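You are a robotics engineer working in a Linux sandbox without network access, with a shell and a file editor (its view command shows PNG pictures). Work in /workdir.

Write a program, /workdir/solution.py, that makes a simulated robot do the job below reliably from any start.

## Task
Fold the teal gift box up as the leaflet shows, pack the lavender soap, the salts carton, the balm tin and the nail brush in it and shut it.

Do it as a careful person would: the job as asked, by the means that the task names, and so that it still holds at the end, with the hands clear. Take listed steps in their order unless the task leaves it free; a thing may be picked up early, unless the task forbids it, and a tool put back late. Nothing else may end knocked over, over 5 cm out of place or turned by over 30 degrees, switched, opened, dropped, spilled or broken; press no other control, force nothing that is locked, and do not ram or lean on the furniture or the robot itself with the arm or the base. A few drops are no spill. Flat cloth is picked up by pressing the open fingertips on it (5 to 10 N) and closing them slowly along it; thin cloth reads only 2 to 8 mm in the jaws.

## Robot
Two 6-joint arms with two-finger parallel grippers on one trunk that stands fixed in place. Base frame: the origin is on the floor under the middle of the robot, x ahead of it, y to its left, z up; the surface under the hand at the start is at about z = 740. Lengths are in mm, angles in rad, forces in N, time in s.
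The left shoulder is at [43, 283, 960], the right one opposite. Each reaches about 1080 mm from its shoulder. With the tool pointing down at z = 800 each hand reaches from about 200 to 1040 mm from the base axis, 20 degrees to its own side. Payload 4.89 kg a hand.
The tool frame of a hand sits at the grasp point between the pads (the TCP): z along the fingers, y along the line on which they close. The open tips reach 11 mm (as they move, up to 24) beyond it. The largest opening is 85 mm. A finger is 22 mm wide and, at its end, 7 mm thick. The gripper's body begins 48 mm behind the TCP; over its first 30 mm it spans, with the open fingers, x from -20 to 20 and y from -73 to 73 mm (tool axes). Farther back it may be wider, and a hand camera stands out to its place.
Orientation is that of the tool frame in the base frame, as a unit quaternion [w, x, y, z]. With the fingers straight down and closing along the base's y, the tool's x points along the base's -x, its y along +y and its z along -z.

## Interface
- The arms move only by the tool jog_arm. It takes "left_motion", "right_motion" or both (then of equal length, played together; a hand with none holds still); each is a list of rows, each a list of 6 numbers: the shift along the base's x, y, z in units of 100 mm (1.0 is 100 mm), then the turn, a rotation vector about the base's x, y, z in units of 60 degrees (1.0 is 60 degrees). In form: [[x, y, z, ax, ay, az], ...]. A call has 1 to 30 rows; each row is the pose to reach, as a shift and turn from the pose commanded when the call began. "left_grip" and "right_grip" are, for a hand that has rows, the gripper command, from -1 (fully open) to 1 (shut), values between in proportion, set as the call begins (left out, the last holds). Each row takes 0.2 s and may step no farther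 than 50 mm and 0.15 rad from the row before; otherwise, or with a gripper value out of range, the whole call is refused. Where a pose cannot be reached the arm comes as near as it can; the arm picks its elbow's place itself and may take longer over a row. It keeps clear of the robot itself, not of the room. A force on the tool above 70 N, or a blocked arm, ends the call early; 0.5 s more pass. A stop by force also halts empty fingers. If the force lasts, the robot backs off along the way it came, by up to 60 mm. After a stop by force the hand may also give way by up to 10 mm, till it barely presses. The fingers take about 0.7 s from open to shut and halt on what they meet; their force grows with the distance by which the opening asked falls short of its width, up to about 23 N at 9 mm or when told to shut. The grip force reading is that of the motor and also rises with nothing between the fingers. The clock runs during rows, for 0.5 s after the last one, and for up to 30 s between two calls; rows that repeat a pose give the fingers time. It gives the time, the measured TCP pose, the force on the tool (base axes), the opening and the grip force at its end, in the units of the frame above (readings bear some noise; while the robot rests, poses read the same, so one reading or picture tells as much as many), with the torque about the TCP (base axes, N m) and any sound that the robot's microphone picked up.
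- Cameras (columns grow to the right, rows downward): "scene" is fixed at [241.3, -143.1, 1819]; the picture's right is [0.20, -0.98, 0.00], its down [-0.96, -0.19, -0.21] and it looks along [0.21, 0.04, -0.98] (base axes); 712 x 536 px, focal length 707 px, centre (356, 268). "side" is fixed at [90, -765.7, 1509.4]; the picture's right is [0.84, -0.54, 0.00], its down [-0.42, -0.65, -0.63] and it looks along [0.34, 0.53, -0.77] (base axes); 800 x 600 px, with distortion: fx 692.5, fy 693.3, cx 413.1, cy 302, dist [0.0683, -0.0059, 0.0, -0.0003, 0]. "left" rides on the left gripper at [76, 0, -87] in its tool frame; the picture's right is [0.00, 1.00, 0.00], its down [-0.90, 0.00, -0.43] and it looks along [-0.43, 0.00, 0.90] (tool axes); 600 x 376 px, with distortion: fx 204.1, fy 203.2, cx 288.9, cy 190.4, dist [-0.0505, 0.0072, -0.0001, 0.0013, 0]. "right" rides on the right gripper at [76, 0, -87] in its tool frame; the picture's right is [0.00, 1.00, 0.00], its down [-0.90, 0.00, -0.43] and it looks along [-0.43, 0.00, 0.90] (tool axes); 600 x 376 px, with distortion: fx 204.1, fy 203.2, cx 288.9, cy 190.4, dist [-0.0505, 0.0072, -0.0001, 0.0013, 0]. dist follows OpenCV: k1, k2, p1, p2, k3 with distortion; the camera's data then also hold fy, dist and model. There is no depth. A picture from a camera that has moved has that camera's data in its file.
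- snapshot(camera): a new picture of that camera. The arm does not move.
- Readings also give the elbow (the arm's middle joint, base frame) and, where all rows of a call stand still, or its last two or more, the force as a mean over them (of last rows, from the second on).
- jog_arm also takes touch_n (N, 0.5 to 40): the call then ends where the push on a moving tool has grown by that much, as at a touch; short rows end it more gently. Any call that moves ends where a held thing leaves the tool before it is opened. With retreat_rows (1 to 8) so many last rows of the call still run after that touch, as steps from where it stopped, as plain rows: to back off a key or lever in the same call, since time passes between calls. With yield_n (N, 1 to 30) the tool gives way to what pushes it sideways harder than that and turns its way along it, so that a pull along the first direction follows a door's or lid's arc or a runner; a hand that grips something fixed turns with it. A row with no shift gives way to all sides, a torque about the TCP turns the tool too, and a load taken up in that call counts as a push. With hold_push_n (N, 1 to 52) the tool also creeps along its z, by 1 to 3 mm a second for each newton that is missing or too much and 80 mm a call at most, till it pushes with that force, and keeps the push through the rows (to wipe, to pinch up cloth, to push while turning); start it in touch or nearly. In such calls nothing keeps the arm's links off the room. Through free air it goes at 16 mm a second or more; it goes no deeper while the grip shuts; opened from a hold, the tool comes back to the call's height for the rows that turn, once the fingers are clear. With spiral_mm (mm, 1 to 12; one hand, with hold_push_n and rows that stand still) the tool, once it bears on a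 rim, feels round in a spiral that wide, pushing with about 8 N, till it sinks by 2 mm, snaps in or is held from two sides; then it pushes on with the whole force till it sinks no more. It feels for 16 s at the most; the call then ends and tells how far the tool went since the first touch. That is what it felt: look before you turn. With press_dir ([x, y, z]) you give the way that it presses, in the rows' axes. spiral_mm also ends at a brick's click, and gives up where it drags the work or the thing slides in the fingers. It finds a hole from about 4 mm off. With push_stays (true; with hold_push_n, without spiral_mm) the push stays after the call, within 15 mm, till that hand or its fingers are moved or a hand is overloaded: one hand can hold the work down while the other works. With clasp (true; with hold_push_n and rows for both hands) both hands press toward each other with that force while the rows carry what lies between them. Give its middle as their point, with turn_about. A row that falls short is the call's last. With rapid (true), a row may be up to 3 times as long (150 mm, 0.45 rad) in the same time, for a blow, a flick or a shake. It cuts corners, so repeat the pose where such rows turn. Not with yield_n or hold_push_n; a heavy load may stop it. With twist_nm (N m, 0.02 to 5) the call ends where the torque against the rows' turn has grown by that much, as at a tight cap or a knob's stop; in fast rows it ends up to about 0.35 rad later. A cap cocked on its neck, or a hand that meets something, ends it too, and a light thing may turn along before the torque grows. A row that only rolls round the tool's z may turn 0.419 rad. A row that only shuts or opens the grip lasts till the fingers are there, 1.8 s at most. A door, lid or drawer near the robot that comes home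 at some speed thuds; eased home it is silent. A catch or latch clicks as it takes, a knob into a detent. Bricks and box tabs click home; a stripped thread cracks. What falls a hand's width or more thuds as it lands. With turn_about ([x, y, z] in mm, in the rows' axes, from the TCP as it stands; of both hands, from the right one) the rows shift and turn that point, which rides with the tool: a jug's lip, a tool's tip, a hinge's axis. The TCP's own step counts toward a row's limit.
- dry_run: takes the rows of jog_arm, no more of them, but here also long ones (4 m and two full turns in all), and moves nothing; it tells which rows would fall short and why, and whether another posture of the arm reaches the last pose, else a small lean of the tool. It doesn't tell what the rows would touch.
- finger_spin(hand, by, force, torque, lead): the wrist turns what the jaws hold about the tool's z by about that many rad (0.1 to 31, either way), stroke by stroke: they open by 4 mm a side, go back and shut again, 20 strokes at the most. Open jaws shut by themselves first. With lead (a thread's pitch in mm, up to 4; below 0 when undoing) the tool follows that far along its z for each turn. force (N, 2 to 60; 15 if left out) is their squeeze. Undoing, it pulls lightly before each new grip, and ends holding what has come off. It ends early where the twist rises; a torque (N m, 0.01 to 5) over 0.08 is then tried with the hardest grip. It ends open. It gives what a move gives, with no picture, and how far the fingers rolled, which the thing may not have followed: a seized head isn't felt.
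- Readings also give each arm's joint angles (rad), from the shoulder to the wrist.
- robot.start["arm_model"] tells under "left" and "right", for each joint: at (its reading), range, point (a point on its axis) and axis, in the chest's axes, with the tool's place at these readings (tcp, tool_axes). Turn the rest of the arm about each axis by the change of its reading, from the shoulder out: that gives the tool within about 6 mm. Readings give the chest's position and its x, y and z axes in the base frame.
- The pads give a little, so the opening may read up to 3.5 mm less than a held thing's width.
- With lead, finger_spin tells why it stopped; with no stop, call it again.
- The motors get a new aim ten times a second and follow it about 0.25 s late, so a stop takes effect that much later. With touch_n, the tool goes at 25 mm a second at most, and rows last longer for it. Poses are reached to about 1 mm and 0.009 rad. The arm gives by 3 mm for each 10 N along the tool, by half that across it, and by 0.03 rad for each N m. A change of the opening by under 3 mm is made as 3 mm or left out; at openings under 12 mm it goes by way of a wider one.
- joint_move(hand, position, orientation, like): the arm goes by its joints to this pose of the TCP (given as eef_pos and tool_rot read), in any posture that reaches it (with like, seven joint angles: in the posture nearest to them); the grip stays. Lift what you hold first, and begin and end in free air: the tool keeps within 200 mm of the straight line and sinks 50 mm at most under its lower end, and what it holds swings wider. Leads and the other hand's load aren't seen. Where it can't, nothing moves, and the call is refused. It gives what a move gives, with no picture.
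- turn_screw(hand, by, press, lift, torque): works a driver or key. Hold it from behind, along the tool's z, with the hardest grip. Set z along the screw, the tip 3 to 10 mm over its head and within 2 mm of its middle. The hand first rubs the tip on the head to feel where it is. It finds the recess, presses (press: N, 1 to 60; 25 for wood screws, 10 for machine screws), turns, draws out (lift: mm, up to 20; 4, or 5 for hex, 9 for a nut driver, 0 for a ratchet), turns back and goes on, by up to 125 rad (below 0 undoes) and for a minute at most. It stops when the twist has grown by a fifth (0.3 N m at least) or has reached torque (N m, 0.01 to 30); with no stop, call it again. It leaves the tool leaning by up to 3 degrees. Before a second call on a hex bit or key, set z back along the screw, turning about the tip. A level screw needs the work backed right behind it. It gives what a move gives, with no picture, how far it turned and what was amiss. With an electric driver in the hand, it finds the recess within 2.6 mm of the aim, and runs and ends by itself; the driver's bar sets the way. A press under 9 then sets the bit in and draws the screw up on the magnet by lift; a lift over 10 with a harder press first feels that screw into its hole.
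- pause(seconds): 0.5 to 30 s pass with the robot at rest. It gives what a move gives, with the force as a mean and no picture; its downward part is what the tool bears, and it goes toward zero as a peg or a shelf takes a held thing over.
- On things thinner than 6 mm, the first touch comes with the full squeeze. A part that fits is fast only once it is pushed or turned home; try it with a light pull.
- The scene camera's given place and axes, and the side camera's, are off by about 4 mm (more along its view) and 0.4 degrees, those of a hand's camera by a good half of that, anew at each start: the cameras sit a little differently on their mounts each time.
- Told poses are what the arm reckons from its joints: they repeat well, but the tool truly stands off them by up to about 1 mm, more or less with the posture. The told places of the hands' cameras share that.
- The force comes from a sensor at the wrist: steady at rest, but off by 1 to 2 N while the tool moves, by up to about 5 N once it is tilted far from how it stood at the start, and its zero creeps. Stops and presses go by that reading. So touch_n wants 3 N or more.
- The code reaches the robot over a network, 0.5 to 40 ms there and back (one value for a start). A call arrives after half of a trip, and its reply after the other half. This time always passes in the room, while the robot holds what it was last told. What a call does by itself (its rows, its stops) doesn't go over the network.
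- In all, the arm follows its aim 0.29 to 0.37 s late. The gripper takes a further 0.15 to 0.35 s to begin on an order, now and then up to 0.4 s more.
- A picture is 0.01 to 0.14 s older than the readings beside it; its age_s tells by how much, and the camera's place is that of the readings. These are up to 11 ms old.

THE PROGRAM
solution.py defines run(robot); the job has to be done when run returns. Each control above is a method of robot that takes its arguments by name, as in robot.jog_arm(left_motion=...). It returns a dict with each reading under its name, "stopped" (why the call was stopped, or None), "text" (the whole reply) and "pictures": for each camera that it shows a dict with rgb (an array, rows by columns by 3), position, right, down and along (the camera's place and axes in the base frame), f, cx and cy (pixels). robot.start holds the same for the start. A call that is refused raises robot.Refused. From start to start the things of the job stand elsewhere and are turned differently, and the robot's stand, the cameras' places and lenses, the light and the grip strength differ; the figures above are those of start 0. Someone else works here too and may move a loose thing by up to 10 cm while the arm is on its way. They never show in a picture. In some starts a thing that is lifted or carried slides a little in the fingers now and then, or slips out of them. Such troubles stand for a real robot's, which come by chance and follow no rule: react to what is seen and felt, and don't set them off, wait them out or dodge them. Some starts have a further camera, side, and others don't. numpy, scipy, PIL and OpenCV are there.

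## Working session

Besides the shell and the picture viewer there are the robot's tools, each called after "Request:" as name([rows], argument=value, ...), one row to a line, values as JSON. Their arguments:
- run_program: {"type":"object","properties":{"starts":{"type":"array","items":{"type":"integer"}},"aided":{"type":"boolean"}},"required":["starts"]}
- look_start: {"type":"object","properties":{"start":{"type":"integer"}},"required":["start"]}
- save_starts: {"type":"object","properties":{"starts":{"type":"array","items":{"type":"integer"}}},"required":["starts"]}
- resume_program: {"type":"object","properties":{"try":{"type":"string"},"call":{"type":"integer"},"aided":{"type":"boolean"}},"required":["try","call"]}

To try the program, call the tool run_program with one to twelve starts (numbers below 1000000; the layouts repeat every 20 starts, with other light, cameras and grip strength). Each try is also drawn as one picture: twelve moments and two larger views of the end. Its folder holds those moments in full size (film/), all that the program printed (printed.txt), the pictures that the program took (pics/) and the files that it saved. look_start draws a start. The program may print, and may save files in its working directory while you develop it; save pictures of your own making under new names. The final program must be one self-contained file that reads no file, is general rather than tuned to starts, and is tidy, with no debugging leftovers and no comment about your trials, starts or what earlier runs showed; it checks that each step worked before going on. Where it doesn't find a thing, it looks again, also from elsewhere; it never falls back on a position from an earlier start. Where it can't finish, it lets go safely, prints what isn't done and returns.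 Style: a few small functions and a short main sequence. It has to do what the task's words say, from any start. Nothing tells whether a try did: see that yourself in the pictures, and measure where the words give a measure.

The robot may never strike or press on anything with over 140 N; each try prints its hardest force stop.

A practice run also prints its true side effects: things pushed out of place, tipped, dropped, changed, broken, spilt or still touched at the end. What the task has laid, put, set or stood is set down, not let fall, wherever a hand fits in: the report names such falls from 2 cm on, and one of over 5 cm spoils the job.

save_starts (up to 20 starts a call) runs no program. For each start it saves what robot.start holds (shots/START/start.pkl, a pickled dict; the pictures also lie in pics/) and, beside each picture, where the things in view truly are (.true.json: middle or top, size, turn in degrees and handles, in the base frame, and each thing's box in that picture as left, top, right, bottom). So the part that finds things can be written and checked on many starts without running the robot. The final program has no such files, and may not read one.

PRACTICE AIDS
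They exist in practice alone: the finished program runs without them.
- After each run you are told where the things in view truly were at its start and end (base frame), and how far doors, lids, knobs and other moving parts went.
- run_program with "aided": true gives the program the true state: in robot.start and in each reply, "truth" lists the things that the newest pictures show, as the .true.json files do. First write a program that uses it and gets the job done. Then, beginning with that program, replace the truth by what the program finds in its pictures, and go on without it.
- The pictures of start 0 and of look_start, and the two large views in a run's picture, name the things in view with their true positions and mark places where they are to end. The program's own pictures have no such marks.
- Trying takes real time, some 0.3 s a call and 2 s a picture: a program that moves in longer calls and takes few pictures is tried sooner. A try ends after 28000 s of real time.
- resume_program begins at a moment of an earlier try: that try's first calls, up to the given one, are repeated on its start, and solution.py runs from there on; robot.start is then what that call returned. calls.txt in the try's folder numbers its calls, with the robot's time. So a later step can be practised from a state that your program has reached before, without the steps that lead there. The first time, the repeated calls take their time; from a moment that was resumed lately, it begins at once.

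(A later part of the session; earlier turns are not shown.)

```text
truly, at the end (base frame, mm): teal gift box middle [374.0, -132.0, 741.0], turned 179.0 degrees; lavender soap middle [405.0, -116.0, 753.0], turned 89.0 degrees; teal gift box inside top [374.0, -133.0, 743.0], turned 179.0 degrees; salts carton middle [341.0, -108.0, 753.0], turned 178.0 degrees; balm tin middle [404.0, -177.0, 753.0], turned 9.0 degrees; nail brush middle [341.0, -169.0, 753.0], turned -2.0 degrees; teal gift box lid middle [374.0, -139.0, 792.0], turned to 92.6 degrees (shut 90.0, open 0.0); teal gift box left lid wing middle [450.0, -137.0, 773.0], turned to 93.4 degrees (shut 90.0, open 0.0); teal gift box left back ear middle [425.0, -211.0, 767.0], turned to 89.5 degrees (shut 90.0, open 0.0); teal gift box back wall middle [372.0, -214.0, 767.0], turned to 87.5 degrees (shut 90.0, open 0.0); teal gift box left side middle [456.0, -134.0, 767.0], turned to 89.9 degrees (shut 90.0, open 0.0); teal gift box wall top middle [376.0, -53.0, 793.0], turned to 82.2 degrees (shut 90.0, open 0.0); teal gift box right back ear middle [319.0, -209.0, 767.0], turned to 89.4 degrees (shut 90.0, open 0.0); teal gift box right lid wing middle [298.0, -134.0, 773.0], turned to 92.2 degrees (shut 90.0, open 0.0); teal gift box lid flap middle [376.0, -61.0, 771.0], turned to 87.1 degrees (shut 90.0, open 0.0); teal gift box left front ear middle [428.0, -54.0, 767.0], turned to 89.6 degrees (shut 90.0, open 0.0)
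truly, parts that move: teal gift box left side turns from 90 (shut) to 0 (open) degrees: -0 at the start, -0 to 154.9 on the way, 89.9 at the end; teal gift box left front ear turns from 90 (shut) to 0 (open) degrees: -0 at the start, -58.8 to 153.6 on the way, 89.6 at the end; teal gift box left back ear turns from 90 (shut) to 0 (open) degrees: 0 at the start, -58.8 to 153.6 on the way, 89.5 at the end; teal gift box front wall turns from 90 (shut) to 0 (open) degrees: -0 at the start, -0 to 90.5 on the way, 89.5 at the end; teal gift box wall top turns from 90 (shut) to 0 (open) degrees: -0 at the start, -0.1 to 98.2 on the way, 82.2 at the end; teal gift box back wall turns from 90 (shut) to 0 (open) degrees: -0 at the start, -1.4 to 87.5 on the way, 87.5 at the end; teal gift box left lid wing turns from 90 (shut) to 0 (open) degrees: 0 at the start, 0 to 159.7 on the way, 93.4 at the end; teal gift box inner wall turns from 90 (shut) to 0 (open) degrees: -0 at the start, -0.6 to 109.2 on the way, 96.9 at the end
The lavender soap is not done yet: stopped in row 5 (left hand): the held thing left the tool; the commanded pose is now the measured one.
The lavender soap is not done yet: the fingers shut to 38 mm.
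The nail brush is not done yet: stopped in row 18 (left hand): the held thing left the tool; the commanded pose is now the measured one.
The box is folded, packed and shut.

start 118: the program ran to its end; ended at 704 s after 323 calls; force stops 0; side effects: none; picture: runs/032_start118/film.png
truly, at the start (base frame, mm): teal gift box middle [526.0, -126.0, 741.0], turned 174.0 degrees; lavender soap middle [650.0, 294.0, 750.0], turned 175.0 degrees; teal gift box inside top [526.0, -128.0, 743.0], turned 174.0 degrees; salts carton middle [641.0, 148.0, 750.0], turned 62.0 degrees; balm tin middle [658.0, 66.0, 749.0], turned -179.0 degrees; nail brush middle [534.0, 141.0, 750.0], turned 47.0 degrees; boat leaflet middle [801.0, -390.0, 873.0], turned 90.0 degrees; teal gift box left back ear middle [621.0, -244.0, 741.0], turned to 0.0 degrees (shut 90.0, open 0.0); teal gift box left lid wing middle [600.0, -348.0, 741.0], turned to 0.0 degrees (shut 90.0, open 0.0); teal gift box lid middle [504.0, -334.0, 741.0], turned to 0.0 degrees (shut 90.0, open 0.0); teal gift box back wall middle [515.0, -233.0, 741.0], turned to -0.0 degrees (shut 90.0, open 0.0); teal gift box left side middle [633.0, -138.0, 741.0], turned to -0.0 degrees (shut 90.0, open 0.0); teal gift box lid flap middle [494.0, -431.0, 741.0], turned to 0.0 degrees (shut 90.0, open 0.0); gift box leaflet middle [806.0, 47.0, 873.0], turned -89.0 degrees; teal gift box right lid wing middle [408.0, -328.0, 741.0], turned to 0.0 degrees (shut 90.0, open 0.0); teal gift box right back ear middle [409.0, -221.0, 741.0], turned to 0.0 degrees (shut 90.0, open 0.0)
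truly, at the end (base frame, mm): teal gift box middle [521.0, -125.0, 741.0], turned 179.0 degrees; lavender soap middle [551.0, -108.0, 753.0], turned 90.0 degrees; teal gift box inside top [521.0, -126.0, 743.0], turned 179.0 degrees; salts carton middle [487.0, -103.0, 753.0], turned 0.0 degrees; balm tin middle [551.0, -169.0, 753.0], turned 91.0 degrees; nail brush middle [489.0, -164.0, 753.0], turned 0.0 degrees; teal gift box lid middle [520.0, -132.0, 792.0], turned to 92.8 degrees (shut 90.0, open 0.0); teal gift box left back ear middle [573.0, -204.0, 767.0], turned to 89.5 degrees (shut 90.0, open 0.0); teal gift box left lid wing middle [597.0, -129.0, 772.0], turned to 90.7 degrees (shut 90.0, open 0.0); teal gift box back wall middle [520.0, -207.0, 767.0], turned to 87.5 degrees (shut 90.0, open 0.0); teal gift box left side middle [602.0, -125.0, 767.0], turned to 89.9 degrees (shut 90.0, open 0.0); teal gift box wall top middle [521.0, -46.0, 793.0], turned to 81.3 degrees (shut 90.0, open 0.0); teal gift box right back ear middle [467.0, -203.0, 767.0], turned to 89.4 degrees (shut 90.0, open 0.0); teal gift box right lid wing middle [445.0, -128.0, 772.0], turned to 94.1 degrees (shut 90.0, open 0.0); teal gift box lid flap middle [521.0, -54.0, 771.0], turned to 87.0 degrees (shut 90.0, open 0.0); teal gift box left front ear middle [574.0, -47.0, 767.0], turned to 89.6 degrees (shut 90.0, open 0.0)
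truly, parts that move: teal gift box left back ear turns from 90 (shut) to 0 (open) degrees: 0 at the start, -59.7 to 153.7 on the way, 89.5 at the end; teal gift box left lid wing turns from 90 (shut) to 0 (open) degrees: 0 at the start, 0 to 155.1 on the way, 90.7 at the end; teal gift box lid turns from 90 (shut) to 0 (open) degrees: 0 at the start, -0.4 to 93 on the way, 92.8 at the end; teal gift box back wall turns from 90 (shut) to 0 (open) degrees: -0 at the start, -1.1 to 87.5 on the way, 87.5 at the end; teal gift box left side turns from 90 (shut) to 0 (open) degrees: -0 at the start, -0 to 155.2 on the way, 89.9 at the end; teal gift box lid flap turns from 90 (shut) to 0 (open) degrees: 0 at the start, 0 to 135.1 on the way, 87 at the end; teal gift box right lid wing turns from 90 (shut) to 0 (open) degrees: 0 at the start, 0 to 161 on the way, 94.1 at the end; teal gift box right back ear turns from 90 (shut) to 0 (open) degrees: 0 at the start, -68 to 153.6 on the way, 89.4 at the end
The box is folded, packed and shut.

start 119: the program ran to its end; ended at 729 s after 333 calls; force stops 0; side effects: none; picture: runs/032_start119/film.png
truly, at the start (base frame, mm): teal gift box middle [406.0, -95.0, 741.0], turned 163.0 degrees; lavender soap middle [480.0, 154.0, 750.0], turned -76.0 degrees; teal gift box inside top [406.0, -96.0, 743.0], turned 163.0 degrees; salts carton middle [496.0, 351.0, 750.0], turned 80.0 degrees; balm tin middle [376.0, 219.0, 749.0], turned 82.0 degrees; nail brush middle [388.0, 320.0, 750.0], turned -154.0 degrees; teal gift box left side middle [509.0, -125.0, 741.0], turned to -0.0 degrees (shut 90.0, open 0.0); boat leaflet middle [701.0, -340.0, 873.0], turned 90.0 degrees; teal gift box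 left front ear middle [539.0, -22.0, 741.0], turned to -0.0 degrees (shut 90.0, open 0.0); teal gift box left back ear middle [478.0, -227.0, 741.0], turned to 0.0 degrees (shut 90.0, open 0.0); gift box leaflet middle [699.0, 100.0, 873.0], turned -90.0 degrees; teal gift box front wall middle [437.0, 8.0, 741.0], turned to -0.0 degrees (shut 90.0, open 0.0); teal gift box back wall middle [376.0, -197.0, 741.0], turned to -0.0 degrees (shut 90.0, open 0.0); teal gift box wall top middle [445.0, 36.0, 741.0], turned to -0.0 degrees (shut 90.0, open 0.0); teal gift box left lid wing middle [438.0, -326.0, 741.0], turned to 0.0 degrees (shut 90.0, open 0.0); teal gift box inner wall middle [453.0, 63.0, 741.0], turned to -0.0 degrees (shut 90.0, open 0.0)
truly, at the end (base frame, mm): teal gift box middle [427.0, -127.0, 741.0], turned 179.0 degrees; lavender soap middle [456.0, -109.0, 753.0], turned -91.0 degrees; teal gift box inside top [427.0, -129.0, 743.0], turned 179.0 degrees; salts carton middle [393.0, -104.0, 753.0], turned 179.0 degrees; balm tin middle [456.0, -171.0, 753.0], turned -9.0 degrees; nail brush middle [393.0, -164.0, 753.0], turned 179.0 degrees; teal gift box lid middle [426.0, -134.0, 793.0], turned to 92.4 degrees (shut 90.0, open 0.0); teal gift box left lid wing middle [502.0, -132.0, 773.0], turned to 92.9 degrees (shut 90.0, open 0.0); teal gift box left back ear middle [478.0, -206.0, 767.0], turned to 89.5 degrees (shut 90.0, open 0.0); teal gift box back wall middle [425.0, -210.0, 767.0], turned to 87.5 degrees (shut 90.0, open 0.0); teal gift box left side middle [508.0, -128.0, 767.0], turned to 89.9 degrees (shut 90.0, open 0.0); teal gift box wall top middle [428.0, -48.0, 793.0], turned to 81.8 degrees (shut 90.0, open 0.0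); teal gift box right back ear middle [372.0, -204.0, 767.0], turned to 89.4 degrees (shut 90.0, open 0.0); teal gift box right lid wing middle [350.0, -129.0, 773.0], turned to 92.0 degrees (shut 90.0, open 0.0); teal gift box lid flap middle [428.0, -57.0, 772.0], turned to 87.3 degrees (shut 90.0, open 0.0); teal gift box left front ear middle [480.0, -50.0, 767.0], turned to 89.6 degrees (shut 90.0, open 0.0)
truly, parts that move: teal gift box left side turns from 90 (shut) to 0 (open) degrees: -0 at the start, -0 to 155.1 on the way, 89.9 at the end; teal gift box left front ear turns from 90 (shut) to 0 (open) degrees: -0 at the start, -59.4 to 153.6 on the way, 89.6 at the end; teal gift box left back ear turns from 90 (shut) to 0 (open) degrees: 0 at the start, -59.3 to 154.2 on the way, 89.5 at the end; teal gift box front wall turns from 90 (shut) to 0 (open) degrees: -0 at the start, -0 to 90.5 on the way, 89.5 at the end; teal gift box back wall turns from 90 (shut) to 0 (open) degrees: -0 at the start, -1.2 to 87.5 on the way, 87.5 at the end; teal gift box wall top turns from 90 (shut) to 0 (open) degrees: -0 at the start, -0.1 to 98.2 on the way, 81.8 at the end; teal gift box left lid wing turns from 90 (shut) to 0 (open) degrees: 0 at the start, 0 to 159 on the way, 92.9 at the end; teal gift box inner wall turns from 90 (shut) to 0 (open) degrees: -0 at the start, -1 to 109 on the way, 97.3 at the end
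The box is folded, packed and shut.

start 120: the program ran to its end; ended at 716 s after 317 calls; force stops 0; side effects: none; picture: runs/032_start120/film.png
truly, at the start (base frame, mm): teal gift box middle [458.0, -221.0, 741.0], turned 164.0 degrees; lavender soap middle [563.0, 76.0, 750.0], turned 14.0 degrees; teal gift box inside top [458.0, -222.0, 743.0], turned 164.0 degrees; salts carton middle [561.0, 228.0, 750.0], turned -148.0 degrees; balm tin middle [410.0, 77.0, 749.0], turned 114.0 degrees; nail brush middle [436.0, 153.0, 750.0], turned -154.0 degrees; teal gift box left side middle [561.0, -250.0, 741.0], turned to -0.0 degrees (shut 90.0, open 0.0); teal gift box left front ear middle [591.0, -147.0, 741.0], turned to -0.0 degrees (shut 90.0, open 0.0); teal gift box left back ear middle [531.0, -353.0, 741.0], turned to 0.0 degrees (shut 90.0, open 0.0); teal gift box front wall middle [488.0, -117.0, 741.0], turned to -0.0 degrees (shut 90.0, open 0.0); teal gift box wall top middle [496.0, -90.0, 741.0], turned to -0.0 degrees (shut 90.0, open 0.0); boat leaflet middle [751.0, -440.0, 873.0], turned 90.0 degrees; teal gift box inner wall middle [504.0, -62.0, 741.0], turned to -0.0 degrees (shut 90.0, open 0.0); teal gift box back wall middle [428.0, -324.0, 741.0], turned to -0.0 degrees (shut 90.0, open 0.0); gift box leaflet middle [756.0, 49.0, 873.0], turned -86.0 degrees; teal gift box right side middle [355.0, -191.0, 741.0], turned to -0.0 degrees (shut 90.0, open 0.0)
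truly, at the end (base frame, mm): teal gift box middle [473.0, -128.0, 741.0], turned 178.0 degrees; lavender soap middle [502.0, -111.0, 753.0], turned -92.0 degrees; teal gift box inside top [473.0, -129.0, 743.0], turned 178.0 degrees; salts carton middle [441.0, -103.0, 753.0], turned 178.0 degrees; balm tin middle [501.0, -173.0, 753.0], turned 22.0 degrees; nail brush middle [439.0, -164.0, 753.0], turned 178.0 degrees; teal gift box lid middle [473.0, -135.0, 792.0], turned to 92.9 degrees (shut 90.0, open 0.0); teal gift box left lid wing middle [549.0, -134.0, 772.0], turned to 93.3 degrees (shut 90.0, open 0.0); teal gift box left back ear middle [524.0, -208.0, 767.0], turned to 89.5 degrees (shut 90.0, open 0.0); teal gift box back wall middle [471.0, -210.0, 767.0], turned to 87.6 degrees (shut 90.0, open 0.0); teal gift box left side middle [555.0, -130.0, 767.0], turned to 89.9 degrees (shut 90.0, open 0.0); teal gift box wall top middle [475.0, -49.0, 793.0], turned to 81.7 degrees (shut 90.0, open 0.0); teal gift box right back ear middle [418.0, -205.0, 767.0], turned to 89.4 degrees (shut 90.0, open 0.0); teal gift box right lid wing middle [397.0, -130.0, 772.0], turned to 92.2 degrees (shut 90.0, open 0.0); teal gift box lid flap middle [475.0, -58.0, 770.0], turned to 86.9 degrees (shut 90.0, open 0.0); teal gift box inner wall middle [475.0, -53.0, 768.0], turned to 97.4 degrees (shut 90.0, open 0.0)
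truly, parts that move: teal gift box left side turns from 90 (shut) to 0 (open) degrees: -0 at the start, -0 to 155.2 on the way, 89.9 at the end; teal gift box left front ear turns from 90 (shut) to 0 (open) degrees: -0 at the start, -59.8 to 154.1 on the way, 89.6 at the end; teal gift box left back ear turns from 90 (shut) to 0 (open) degrees: 0 at the start, -59.8 to 153.9 on the way, 89.5 at the end; teal gift box front wall turns from 90 (shut) to 0 (open) degrees: -0 at the start, -0 to 90.5 on the way, 89.5 at the end; teal gift box wall top turns from 90 (shut) to 0 (open) degrees: -0 at the start, -0.1 to 98.2 on the way, 81.7 at the end; teal gift box inner wall turns from 90 (shut) to 0 (open) degrees: -0 at the start, -0.5 to 110.3 on the way, 97.4 at the end; teal gift box back wall turns from 90 (shut) to 0 (open) degrees: -0 at the start, -1.3 to 87.6 on the way, 87.6 at the end; teal gift box right side turns from 90 (shut) to 0 (open) degrees: -0 at the start, -0 to 156.7 on the way, 89.5 at the end
The box is folded, packed and shut.

start 121: the program ran to its end; ended at 748 s after 339 calls; force stops 0; side effects: none; picture: runs/032_start121/film.png
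truly, at the start (base frame, mm): teal gift box middle [392.0, -102.0, 741.0], turned 175.0 degrees; lavender soap middle [420.0, 197.0, 750.0], turned -19.0 degrees; teal gift box inside top [392.0, -104.0, 743.0], turned 175.0 degrees; salts carton middle [447.0, 331.0, 750.0], turned 118.0 degrees; balm tin middle [329.0, 225.0, 749.0], turned -59.0 degrees; nail brush middle [370.0, 320.0, 750.0], turned 85.0 degrees; gift box leaflet middle [637.0, 158.0, 873.0], turned -86.0 degrees; teal gift box left front ear middle [509.0, -4.0, 741.0], turned to -0.0 degrees (shut 90.0, open 0.0); teal gift box left side middle [499.0, -111.0, 741.0], turned to -0.0 degrees (shut 90.0, open 0.0); teal gift box front wall middle [402.0, 5.0, 741.0], turned to -0.0 degrees (shut 90.0, open 0.0); teal gift box wall top middle [405.0, 34.0, 741.0], turned to -0.0 degrees (shut 90.0, open 0.0); teal gift box inner wall middle [407.0, 62.0, 741.0], turned to -0.0 degrees (shut 90.0, open 0.0); teal gift box left back ear middle [489.0, -218.0, 741.0], turned to 0.0 degrees (shut 90.0, open 0.0); boat leaflet middle [651.0, -340.0, 873.0], turned 90.0 degrees; teal gift box back wall middle [383.0, -209.0, 741.0], turned to -0.0 degrees (shut 90.0, open 0.0); teal gift box right front ear middle [296.0, 15.0, 741.0], turned to -0.0 degrees (shut 90.0, open 0.0)
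truly, at the end (base frame, mm): teal gift box middle [374.0, -133.0, 741.0], turned 179.0 degrees; lavender soap middle [402.0, -117.0, 753.0], turned -91.0 degrees; teal gift box inside top [374.0, -134.0, 743.0], turned 179.0 degrees; salts carton middle [341.0, -110.0, 753.0], turned 179.0 degrees; balm tin middle [402.0, -178.0, 753.0], turned -149.0 degrees; nail brush middle [341.0, -170.0, 753.0], turned 179.0 degrees; teal gift box lid middle [374.0, -140.0, 793.0], turned to 92.4 degrees (shut 90.0, open 0.0); teal gift box left lid wing middle [449.0, -138.0, 773.0], turned to 93.1 degrees (shut 90.0, open 0.0); teal gift box left back ear middle [425.0, -212.0, 767.0], turned to 89.5 degrees (shut 90.0, open 0.0); teal gift box back wall middle [372.0, -215.0, 767.0], turned to 87.5 degrees (shut 90.0, open 0.0); teal gift box left side middle [455.0, -134.0, 767.0], turned to 89.9 degrees (shut 90.0, open 0.0); teal gift box wall top middle [375.0, -54.0, 793.0], turned to 82.4 degrees (shut 90.0, open 0.0); teal gift box right back ear middle [319.0, -210.0, 767.0], turned to 89.4 degrees (shut 90.0, open 0.0); teal gift box right lid wing middle [297.0, -135.0, 773.0], turned to 90.9 degrees (shut 90.0, open 0.0); teal gift box lid flap middle [375.0, -62.0, 772.0], turned to 87.3 degrees (shut 90.0, open 0.0); teal gift box inner wall middle [375.0, -58.0, 768.0], turned to 96.8 degrees (shut 90.0, open 0.0)
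truly, parts that move: teal gift box left front ear turns from 90 (shut) to 0 (open) degrees: -0 at the start, -57.5 to 154 on the way, 89.6 at the end; teal gift box left side turns from 90 (shut) to 0 (open) degrees: -0 at the start, -0 to 154.5 on the way, 89.9 at the end; teal gift box front wall turns from 90 (shut) to 0 (open) degrees: -0 at the start, -0 to 90.5 on the way, 89.5 at the end; teal gift box wall top turns from 90 (shut) to 0 (open) degrees: -0 at the start, -0.1 to 98.2 on the way, 82.4 at the end; teal gift box inner wall turns from 90 (shut) to 0 (open) degrees: -0 at the start, -0.6 to 100.3 on the way, 96.8 at the end; teal gift box left back ear turns from 90 (shut) to 0 (open) degrees: 0 at the start, -57.4 to 153.7 on the way, 89.5 at the end; teal gift box back wall turns from 90 (shut) to 0 (open) degrees: -0 at the start, -1.2 to 87.5 on the way, 87.5 at the end; teal gift box right front ear turns from 90 (shut) to 0 (open) degrees: -0 at the start, -65.4 to 153.9 on the way, 89.6 at the end
The box is folded, packed and shut.

start 122: the program ran to its end; ended at 782 s after 345 calls; force stops 0; side effects: none; picture: runs/032_start122/film.png
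truly, at the start (base frame, mm): teal gift box middle [494.0, -26.0, 741.0], turned -167.0 degrees; lavender soap middle [628.0, 192.0, 750.0], turned 106.0 degrees; teal gift box inside top [494.0, -28.0, 743.0], turned -167.0 degrees; salts carton middle [543.0, 213.0, 750.0], turned -132.0 degrees; balm tin middle [437.0, 223.0, 749.0], turned 134.0 degrees; nail brush middle [520.0, 365.0, 750.0], turned -27.0 degrees; teal gift box left back ear middle [622.0, -106.0, 741.0], turned to 0.0 degrees (shut 90.0, open 0.0); teal gift box left lid wing middle [637.0, -211.0, 741.0], turned to 0.0 degrees (shut 90.0, open 0.0); teal gift box back wall middle [518.0, -131.0, 741.0], turned to -0.0 degrees (shut 90.0, open 0.0); teal gift box left side middle [598.0, -2.0, 741.0], turned to -0.0 degrees (shut 90.0, open 0.0); teal gift box lid middle [542.0, -230.0, 741.0], turned to 0.0 degrees (shut 90.0, open 0.0); boat leaflet middle [801.0, -340.0, 873.0], turned 90.0 degrees; gift box leaflet middle [807.0, 170.0, 873.0], turned -93.0 degrees; teal gift box lid flap middle [564.0, -325.0, 741.0], turned to 0.0 degrees (shut 90.0, open 0.0); teal gift box right back ear middle [414.0, -155.0, 741.0], turned to 0.0 degrees (shut 90.0, open 0.0); teal gift box right lid wing middle [448.0, -255.0, 741.0], turned to 0.0 degrees (shut 90.0, open 0.0)
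truly, at the end (base frame, mm): teal gift box middle [520.0, -127.0, 741.0], turned 179.0 degrees; lavender soap middle [550.0, -110.0, 753.0], turned 89.0 degrees; teal gift box inside top [520.0, -129.0, 743.0], turned 179.0 degrees; salts carton middle [486.0, -104.0, 753.0], turned 179.0 degrees; balm tin middle [550.0, -171.0, 753.0], turned 43.0 degrees; nail brush middle [487.0, -165.0, 753.0], turned -1.0 degrees; teal gift box lid middle [520.0, -135.0, 797.0], turned to 89.4 degrees (shut 90.0, open 0.0); teal gift box left lid wing middle [596.0, -131.0, 777.0], turned to 93.4 degrees (shut 90.0, open 0.0); teal gift box left back ear middle [572.0, -206.0, 767.0], turned to 89.4 degrees (shut 90.0, open 0.0); teal gift box back wall middle [519.0, -210.0, 767.0], turned to 87.3 degrees (shut 90.0, open 0.0); teal gift box left side middle [602.0, -128.0, 767.0], turned to 89.5 degrees (shut 90.0, open 0.0); teal gift box wall top middle [522.0, -49.0, 793.0], turned to 81.6 degrees (shut 90.0, open 0.0); teal gift box right back ear middle [466.0, -205.0, 767.0], turned to 89.4 degrees (shut 90.0, open 0.0); teal gift box lid flap middle [521.0, -57.0, 780.0], turned to 89.6 degrees (shut 90.0, open 0.0); teal gift box right lid wing middle [444.0, -129.0, 777.0], turned to 91.8 degrees (shut 90.0, open 0.0); teal gift box left front ear middle [574.0, -50.0, 767.0], turned to 89.6 degrees (shut 90.0, open 0.0)
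truly, parts that move: teal gift box left back ear turns from 90 (shut) to 0 (open) degrees: 0 at the start, -44.8 to 154 on the way, 89.4 at the end; teal gift box left lid wing turns from 90 (shut) to 0 (open) degrees: 0 at the start, 0 to 159.7 on the way, 93.4 at the end; teal gift box back wall turns from 90 (shut) to 0 (open) degrees: -0 at the start, -1.3 to 87.3 on the way, 87.3 at the end; teal gift box left side turns from 90 (shut) to 0 (open) degrees: -0 at the start, -0 to 151 on the way, 89.5 at the end; teal gift box lid turns from 90 (shut) to 0 (open) degrees: 0 at the start, -0.3 to 92.4 on the way, 89.4 at the end; teal gift box lid flap turns from 90 (shut) to 0 (open) degrees: 0 at the start, 0 to 136.6 on the way, 89.6 at the end; teal gift box right back ear turns from 90 (shut) to 0 (open) degrees: 0 at the start, -67.5 to 154 on the way, 89.4 at the end; teal gift box right lid wing turns from 90 (shut) to 0 (open) degrees: 0 at the start, 0 to 157 on the way, 91.8 at the end
The front wall is not done yet: the picture does not show it in place.
The box is folded, packed and shut.

start 123: the program ran to its end; ended at 725 s after 320 calls; force stops 0; side effects: none; picture: runs/032_start123/film.png
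truly, at the start (base frame, mm): teal gift box middle [439.0, -42.0, 741.0], turned -167.0 degrees; lavender soap middle [397.0, 198.0, 750.0], turned 50.0 degrees; teal gift box inside top [440.0, -44.0, 743.0], turned -167.0 degrees; salts carton middle [599.0, 185.0, 750.0], turned 7.0 degrees; balm tin middle [499.0, 371.0, 749.0], turned -45.0 degrees; nail brush middle [492.0, 247.0, 750.0], turned -42.0 degrees; teal gift box left back ear middle [568.0, -121.0, 741.0], turned to 0.0 degrees (shut 90.0, open 0.0); teal gift box left side middle [544.0, -17.0, 741.0], turned to -0.0 degrees (shut 90.0, open 0.0); teal gift box back wall middle [464.0, -147.0, 741.0], turned to -0.0 degrees (shut 90.0, open 0.0); teal gift box left lid wing middle [582.0, -227.0, 741.0], turned to 0.0 degrees (shut 90.0, open 0.0); teal gift box lid middle [488.0, -246.0, 741.0], turned to 0.0 degrees (shut 90.0, open 0.0); teal gift box left front ear middle [519.0, 87.0, 741.0], turned to -0.0 degrees (shut 90.0, open 0.0); teal gift box front wall middle [414.0, 62.0, 741.0], turned to -0.0 degrees (shut 90.0, open 0.0); teal gift box right back ear middle [360.0, -171.0, 741.0], turned to 0.0 degrees (shut 90.0, open 0.0); teal gift box right side middle [335.0, -67.0, 741.0], turned to -0.0 degrees (shut 90.0, open 0.0); teal gift box wall top middle [408.0, 90.0, 741.0], turned to -0.0 degrees (shut 90.0, open 0.0)
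truly, at the end (base frame, mm): teal gift box middle [473.0, -129.0, 741.0], turned 179.0 degrees; lavender soap middle [504.0, -110.0, 753.0], turned -91.0 degrees; teal gift box inside top [473.0, -131.0, 743.0], turned 179.0 degrees; salts carton middle [440.0, -105.0, 753.0], turned -1.0 degrees; balm tin middle [503.0, -173.0, 753.0], turned -137.0 degrees; nail brush middle [441.0, -166.0, 753.0], turned -1.0 degrees; teal gift box lid middle [473.0, -136.0, 792.0], turned to 92.4 degrees (shut 90.0, open 0.0); teal gift box left lid wing middle [549.0, -134.0, 773.0], turned to 93.3 degrees (shut 90.0, open 0.0); teal gift box left back ear middle [525.0, -208.0, 767.0], turned to 89.4 degrees (shut 90.0, open 0.0); teal gift box back wall middle [472.0, -212.0, 767.0], turned to 87.5 degrees (shut 90.0, open 0.0); teal gift box left side middle [555.0, -130.0, 767.0], turned to 89.5 degrees (shut 90.0, open 0.0); teal gift box wall top middle [475.0, -50.0, 793.0], turned to 82.3 degrees (shut 90.0, open 0.0); teal gift box right back ear middle [419.0, -206.0, 767.0], turned to 89.4 degrees (shut 90.0, open 0.0); teal gift box right lid wing middle [397.0, -131.0, 773.0], turned to 92.2 degrees (shut 90.0, open 0.0); teal gift box lid flap middle [475.0, -59.0, 772.0], turned to 87.3 degrees (shut 90.0, open 0.0); teal gift box left front ear middle [527.0, -51.0, 767.0], turned to 89.6 degrees (shut 90.0, open 0.0)
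truly, parts that move: teal gift box left back ear turns from 90 (shut) to 0 (open) degrees: 0 at the start, -51.8 to 154 on the way, 89.4 at the end; teal gift box left side turns from 90 (shut) to 0 (open) degrees: -0 at the start, -0 to 152.9 on the way, 89.5 at the end; teal gift box back wall turns from 90 (shut) to 0 (open) degrees: -0 at the start, -1.6 to 87.5 on the way, 87.5 at the end; teal gift box left lid wing turns from 90 (shut) to 0 (open) degrees: 0 at the start, 0 to 159.4 on the way, 93.3 at the end; teal gift box lid turns from 90 (shut) to 0 (open) degrees: 0 at the start, -0.3 to 92.7 on the way, 92.4 at the end; teal gift box left front ear turns from 90 (shut) to 0 (open) degrees: -0 at the start, -51.8 to 154.1 on the way, 89.6 at the end; teal gift box front wall turns from 90 (shut) to 0 (open) degrees: -0 at the start, -0 to 90.5 on the way, 89.5 at the end; teal gift box right back ear turns from 90 (shut) to 0 (open) degrees: 0 at the start, -64.1 to 154 on the way, 89.4 at the end
The box is folded, packed and shut.
```

```bash
cd /workdir; ls; ls runs | tail -20; ls runs/032_start115
```

```text
__pycache__
build.sh
dev
final.py
last.sh
pics
runs
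shots
solution.py
src
start0
v
030_start221
030_start222
030_start225
030_start227
030_start228
030_start229
030_start243
031_start219
032_start112
032_start113
032_start114
032_start115
032_start116
032_start117
032_start118
032_start119
032_start120
032_start121
032_start122
032_start123
calls.txt
film
film.png
pics
printed.txt
solution.py
```

```bash
cd /workdir; cat src/h_pack.py src/i_main.py
```

```text
# ---------------------------------------------------------------- packing and shutting

def packed(scene, name):
    """Whether the thing lies in the box, clear of where the lid's wings and flap come down."""
    seen = scene.in_box(name)
    if not seen:
        return False
    length, width, _ = THINGS[name][0]
    c, s = (1, 0) if length == width else np.abs([cos(seen[2] - scene.box.yaw), sin(seen[2] - scene.box.yaw)])
    x, y = scene.box.inward(*seen[:2])
    return abs(x) + (c * length + s * width) / 2 < 74 and y + (s * length + c * width) / 2 < 66


def draw_off(arms, x, y):
    """Draws the thing at (x, y) away from the box, under a fingertip."""
    arms.go(25, left=[[x, y, TABLE + z, 90, 0, 0, 0] for z in (110, 50)])
    arms.go(left=arms.shifted("left", [0, 0, -35]), touch=5)
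    arms.go(10, left=arms.shifted("left", [0, 80, -1.5]))


def lay_flat(arms, x, y, heading):
    """Nudges over the tin that stands on its rim at (x, y), away from the box."""
    side = heading % 180 + 90
    way = np.array([cos(side), sin(side)]) * np.sign(sin(side))

    def at(along, z):
        return [*((x, y) + along * way), TABLE + z, side, *slant(x, y, side), 0]

    arms.go(25, left=[at(-32, 130), at(-32, 60)])
    arms.go(left=[at(-32, 28), at(3, 28)], touch=6)


def find_to_grip(scene, name):
    """The middle and heading of a thing on the table. One that has fallen awkwardly is put right first."""
    seen = scene.find(name, by_shadow if name == "nail brush" else by_colour)
    if seen and scene.box.inward(*seen[:2])[1] < 140:
        draw_off(scene.arms, *seen[:2])
        raise Trouble("it lay too close to the box")
    if seen:
        return seen
    standing = name == "balm tin" and scene.find(name, on_rim)
    if standing:
        lay_flat(scene.arms, *standing)
    raise Trouble("it stood on its rim" if standing else "it was not seen")


def pack(scene, name):
    """Takes a thing across its width and sets it down at its place in the box."""
    arms, box = scene.arms, scene.box
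    (length, width, _), (to_x, to_y, to_side) = THINGS[name]
    inside = scene.in_box(name)
    x, y, heading = inside or find_to_grip(scene, name)
    side = (to_side if inside else 180) if length == width else (heading - 70) % 180 + 70
    lean = slant(x, y, side)
    play = 10 if inside else 20

    def at(z, opening):
        return [x, y, TABLE + z, side, *lean, opening]

    def to(z, opening, y=to_y):
        return box.pose(to_x, y, z, to_side, *(-np.hypot(*lean) * np.array([cos(to_side), sin(to_side)])), opening)

    arms.go(left=[at(max(arms.height("left"), 110), width + play), at(45, width + play)], step=25)
    if arms.go(left=at(10 if inside else 7, width + play), touch=6) and arms.height("left") > 13:
        raise Trouble("a finger came down on it")
    arms.go(left=[at(arms.height("left"), width - 6)] * 6)
    arms.check_grip("left", width - 3, width + 3)
    arms.carrying = True
    if box.inward(x, y)[1] > 170:  # low over the table, as far as the front wall
        arms.go(25, left=[at(40, width - 6), to(40, width - 6, 170), to(78, width - 6, 135), to(78, width - 6)])
    else:
        arms.go(25, left=[at(78, width - 6), to(78, width - 6)])
    arms.check_grip("left", width - 3, width + 3)
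    arms.go(15, left=to(48, width - 6))
    arms.go(left=to(9.5, width - 6), touch=4)
    arms.carrying = False
    arms.go(25, left=[to(arms.height("left"), width + 6)] * 5 + [to(110, width + 6)])


def shut(scene, name):
    """Brings the lid over with one finger, tucks its flap in with the other and presses it down."""
    arms, box = scene.arms, scene.box
    opening, slope = 62, box["back wall"] + box["lid"]
    bent = np.clip(0.8 * (slope - 37), 0, 55)  # after a first go, the lid's own crease stays bent
    start = min(slope - bent, 60) - 3  # well behind the lid: a picture from above tells its slope only roughly

    def finger(y, z, lean):
        """The rear finger's inner tip at (y, z)."""
        return box.pose(22, y + opening / 2 * cos(lean), z + 2.8 - opening / 2 * sin(lean), 180, 15, lean, opening)

    def behind(angle):
        """Behind the lid's end, with the back wall at this angle."""
        slopes = np.array([angle, angle + bent, max(angle + bent, 70), angle + bent - 90])
        y, z = np.array([-cos(slopes), sin(slopes)]) @ [51.2, 152.8, -18.5, 1.5]
        return finger(y - 81.5, z + 1.5, -20)

    def on_lid(angle, out, lean):
        """On the lid, `out` from its crease, with the lid this far down from upright."""
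        return finger(-81.5 + out * sin(angle) - 1.5 * cos(angle), 52.7 + out * cos(angle) + 1.5 * sin(angle), lean)

    def sweep(poses):
        if arms.go(right=poses, touch=14):
            raise Trouble("the lid caught on something")

    def tuck(out):
        """Lowers the flap, drawn in by the front finger. Tells whether it went in behind the front wall."""
        sweep([on_lid(60, out, -4)])
        free = arms.force("right")[2]
        sweep([on_lid(a, out, a - 64) for a in np.linspace(60, 73, 5)[1:]])
        caught = arms.go(right=on_lid(78, out, 14), touch=7)
        return not caught and arms.force("right")[2] - free < 5

    ready = box.pose(25, -260, 240, 180, 15, -20, opening)
    press(arms, box, "left", box.pose(-43, 80, 58.5, 180, -24, 28), 16, right=ready)  # on top of the front wall
    arms.go(right=[behind(start) + [0, -up * sin(20), up * cos(20), 0, 0, 0, 22] for up in (85, 0)])
    try:
        sweep([behind(a) for a in np.linspace(start, 90, 13)])
        sweep([on_lid(a, np.interp(a, (20, 48), (134, 87)), max(-20, a - 64)) for a in np.linspace(bent, 56, 14)[1:]])
        if not any(tuck(out) for out in (87, 80, 73)):
            raise Trouble("the flap did not go in behind the front wall")
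        sweep([on_lid(78, 120, 10), on_lid(78, 120, -15)])
        arms.go(right=[on_lid(a, 120, -15) for a in np.linspace(78, 92.5, 8)[1:]], touch=14)
        arms.wait(6)
        arms.go(2, right=arms.shifted("right", [0, 0, 14]))
    finally:
        arms.go(12, right=arms.raised("right", OVER_LID))  # the lid may spring up, so the box is held meanwhile


# ---------------------------------------------------------------- the job

def steps(edge):
    """The leaflet's steps: what to do, to what, where the box must lie for it, and the angles that result.
    The places leave table under the fingers, room to the leaflets, and both arms within their reach."""
    inner = edge + 161
    outer = np.clip(440, inner, edge + 204)
    walls, lid = -230, -135
    return [
        (fold_flap, "far side", (inner, walls), {"far side": 89, "far front ear": -30, "far back ear": -30}),
        (fold_flap, "near side", (inner, walls), {"near side": 89, "near front ear": -30, "near back ear": -30}),
        (fold_ear, "far back ear", (inner, walls), {"far back ear": 90}),
        (fold_ear, "far front ear", (inner, walls), {"far front ear": 90}),
        (fold_ear, "near front ear", (outer, walls), {"near front ear": 90}),
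        (fold_ear, "near back ear", (outer, walls), {"near back ear": 90}),
        (lift_front, "front wall", (outer, walls), {"front wall": 22, "wall top": 5, "inner wall": 3}),
        (lock_front, "inner wall", (outer, walls), {"front wall": 90, "wall top": 81, "inner wall": 99}),
        (fold_flap, "near wing", (outer, -85), {"near wing": 92}),
        (fold_flap, "lid flap", (inner, lid), {"lid flap": 80}),
        (fold_flap, "far wing", (inner, lid), {"far wing": 92}),
        (raise_back, "back wall", None, {"back wall": 37}),
        *[(pack, name, None, {}) for name in THINGS],
        (shut, "lid", None, {"back wall": 90, "lid": 90}),
    ]


def worked(scene, action, name, angles):
    """Whether the last picture shows the step done."""
    box = scene.box
    if action is pack:
        return packed(scene, name)
    if action is lift_front:
        return 51 * sin(box[name]) + 56 * sin(box[name] + box["wall top"] + box["inner wall"]) > 30
    first = next(iter(angles))
    return box[first] > angles[first] - 14 and (action is not shut or box["back wall"] + box["lid"] > 172)


def do(scene, action, name, place, angles):
    """Does a step, looks at the outcome, and does it again if need be."""
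    for _ in range(8):
        trouble, sound = "the picture does not show it in place", True
        try:
            if place:
                slide(scene, *place)
            action(scene, name)
        except Trouble as error:
            # A thing may lie well in the box for all that, but one that fell there is set down anew.
            trouble, sound = error, action is pack and not scene.arms.carrying
            scene.arms.let_go()
        scene.look(angles)
        if sound and worked(scene, action, name, angles):
            return
        print(f"The {name} is not done yet: {trouble}.")
    raise Trouble(f"the {name} did not work out")


def run(robot):
    arms, todo = Arms(robot), steps(0)
    try:
        scene = Scene(arms)
        todo = steps(scene.edge)
        while todo:
            do(scene, *todo[0])
            todo.pop(0)
        print("The box is folded, packed and shut.")
    except (Trouble, robot.Refused) as error:
        print(f"Stopped: {error}. Not done: {', '.join(step[1] for step in todo)}.")
        with suppress(Trouble, robot.Refused):
            arms.let_go()
```

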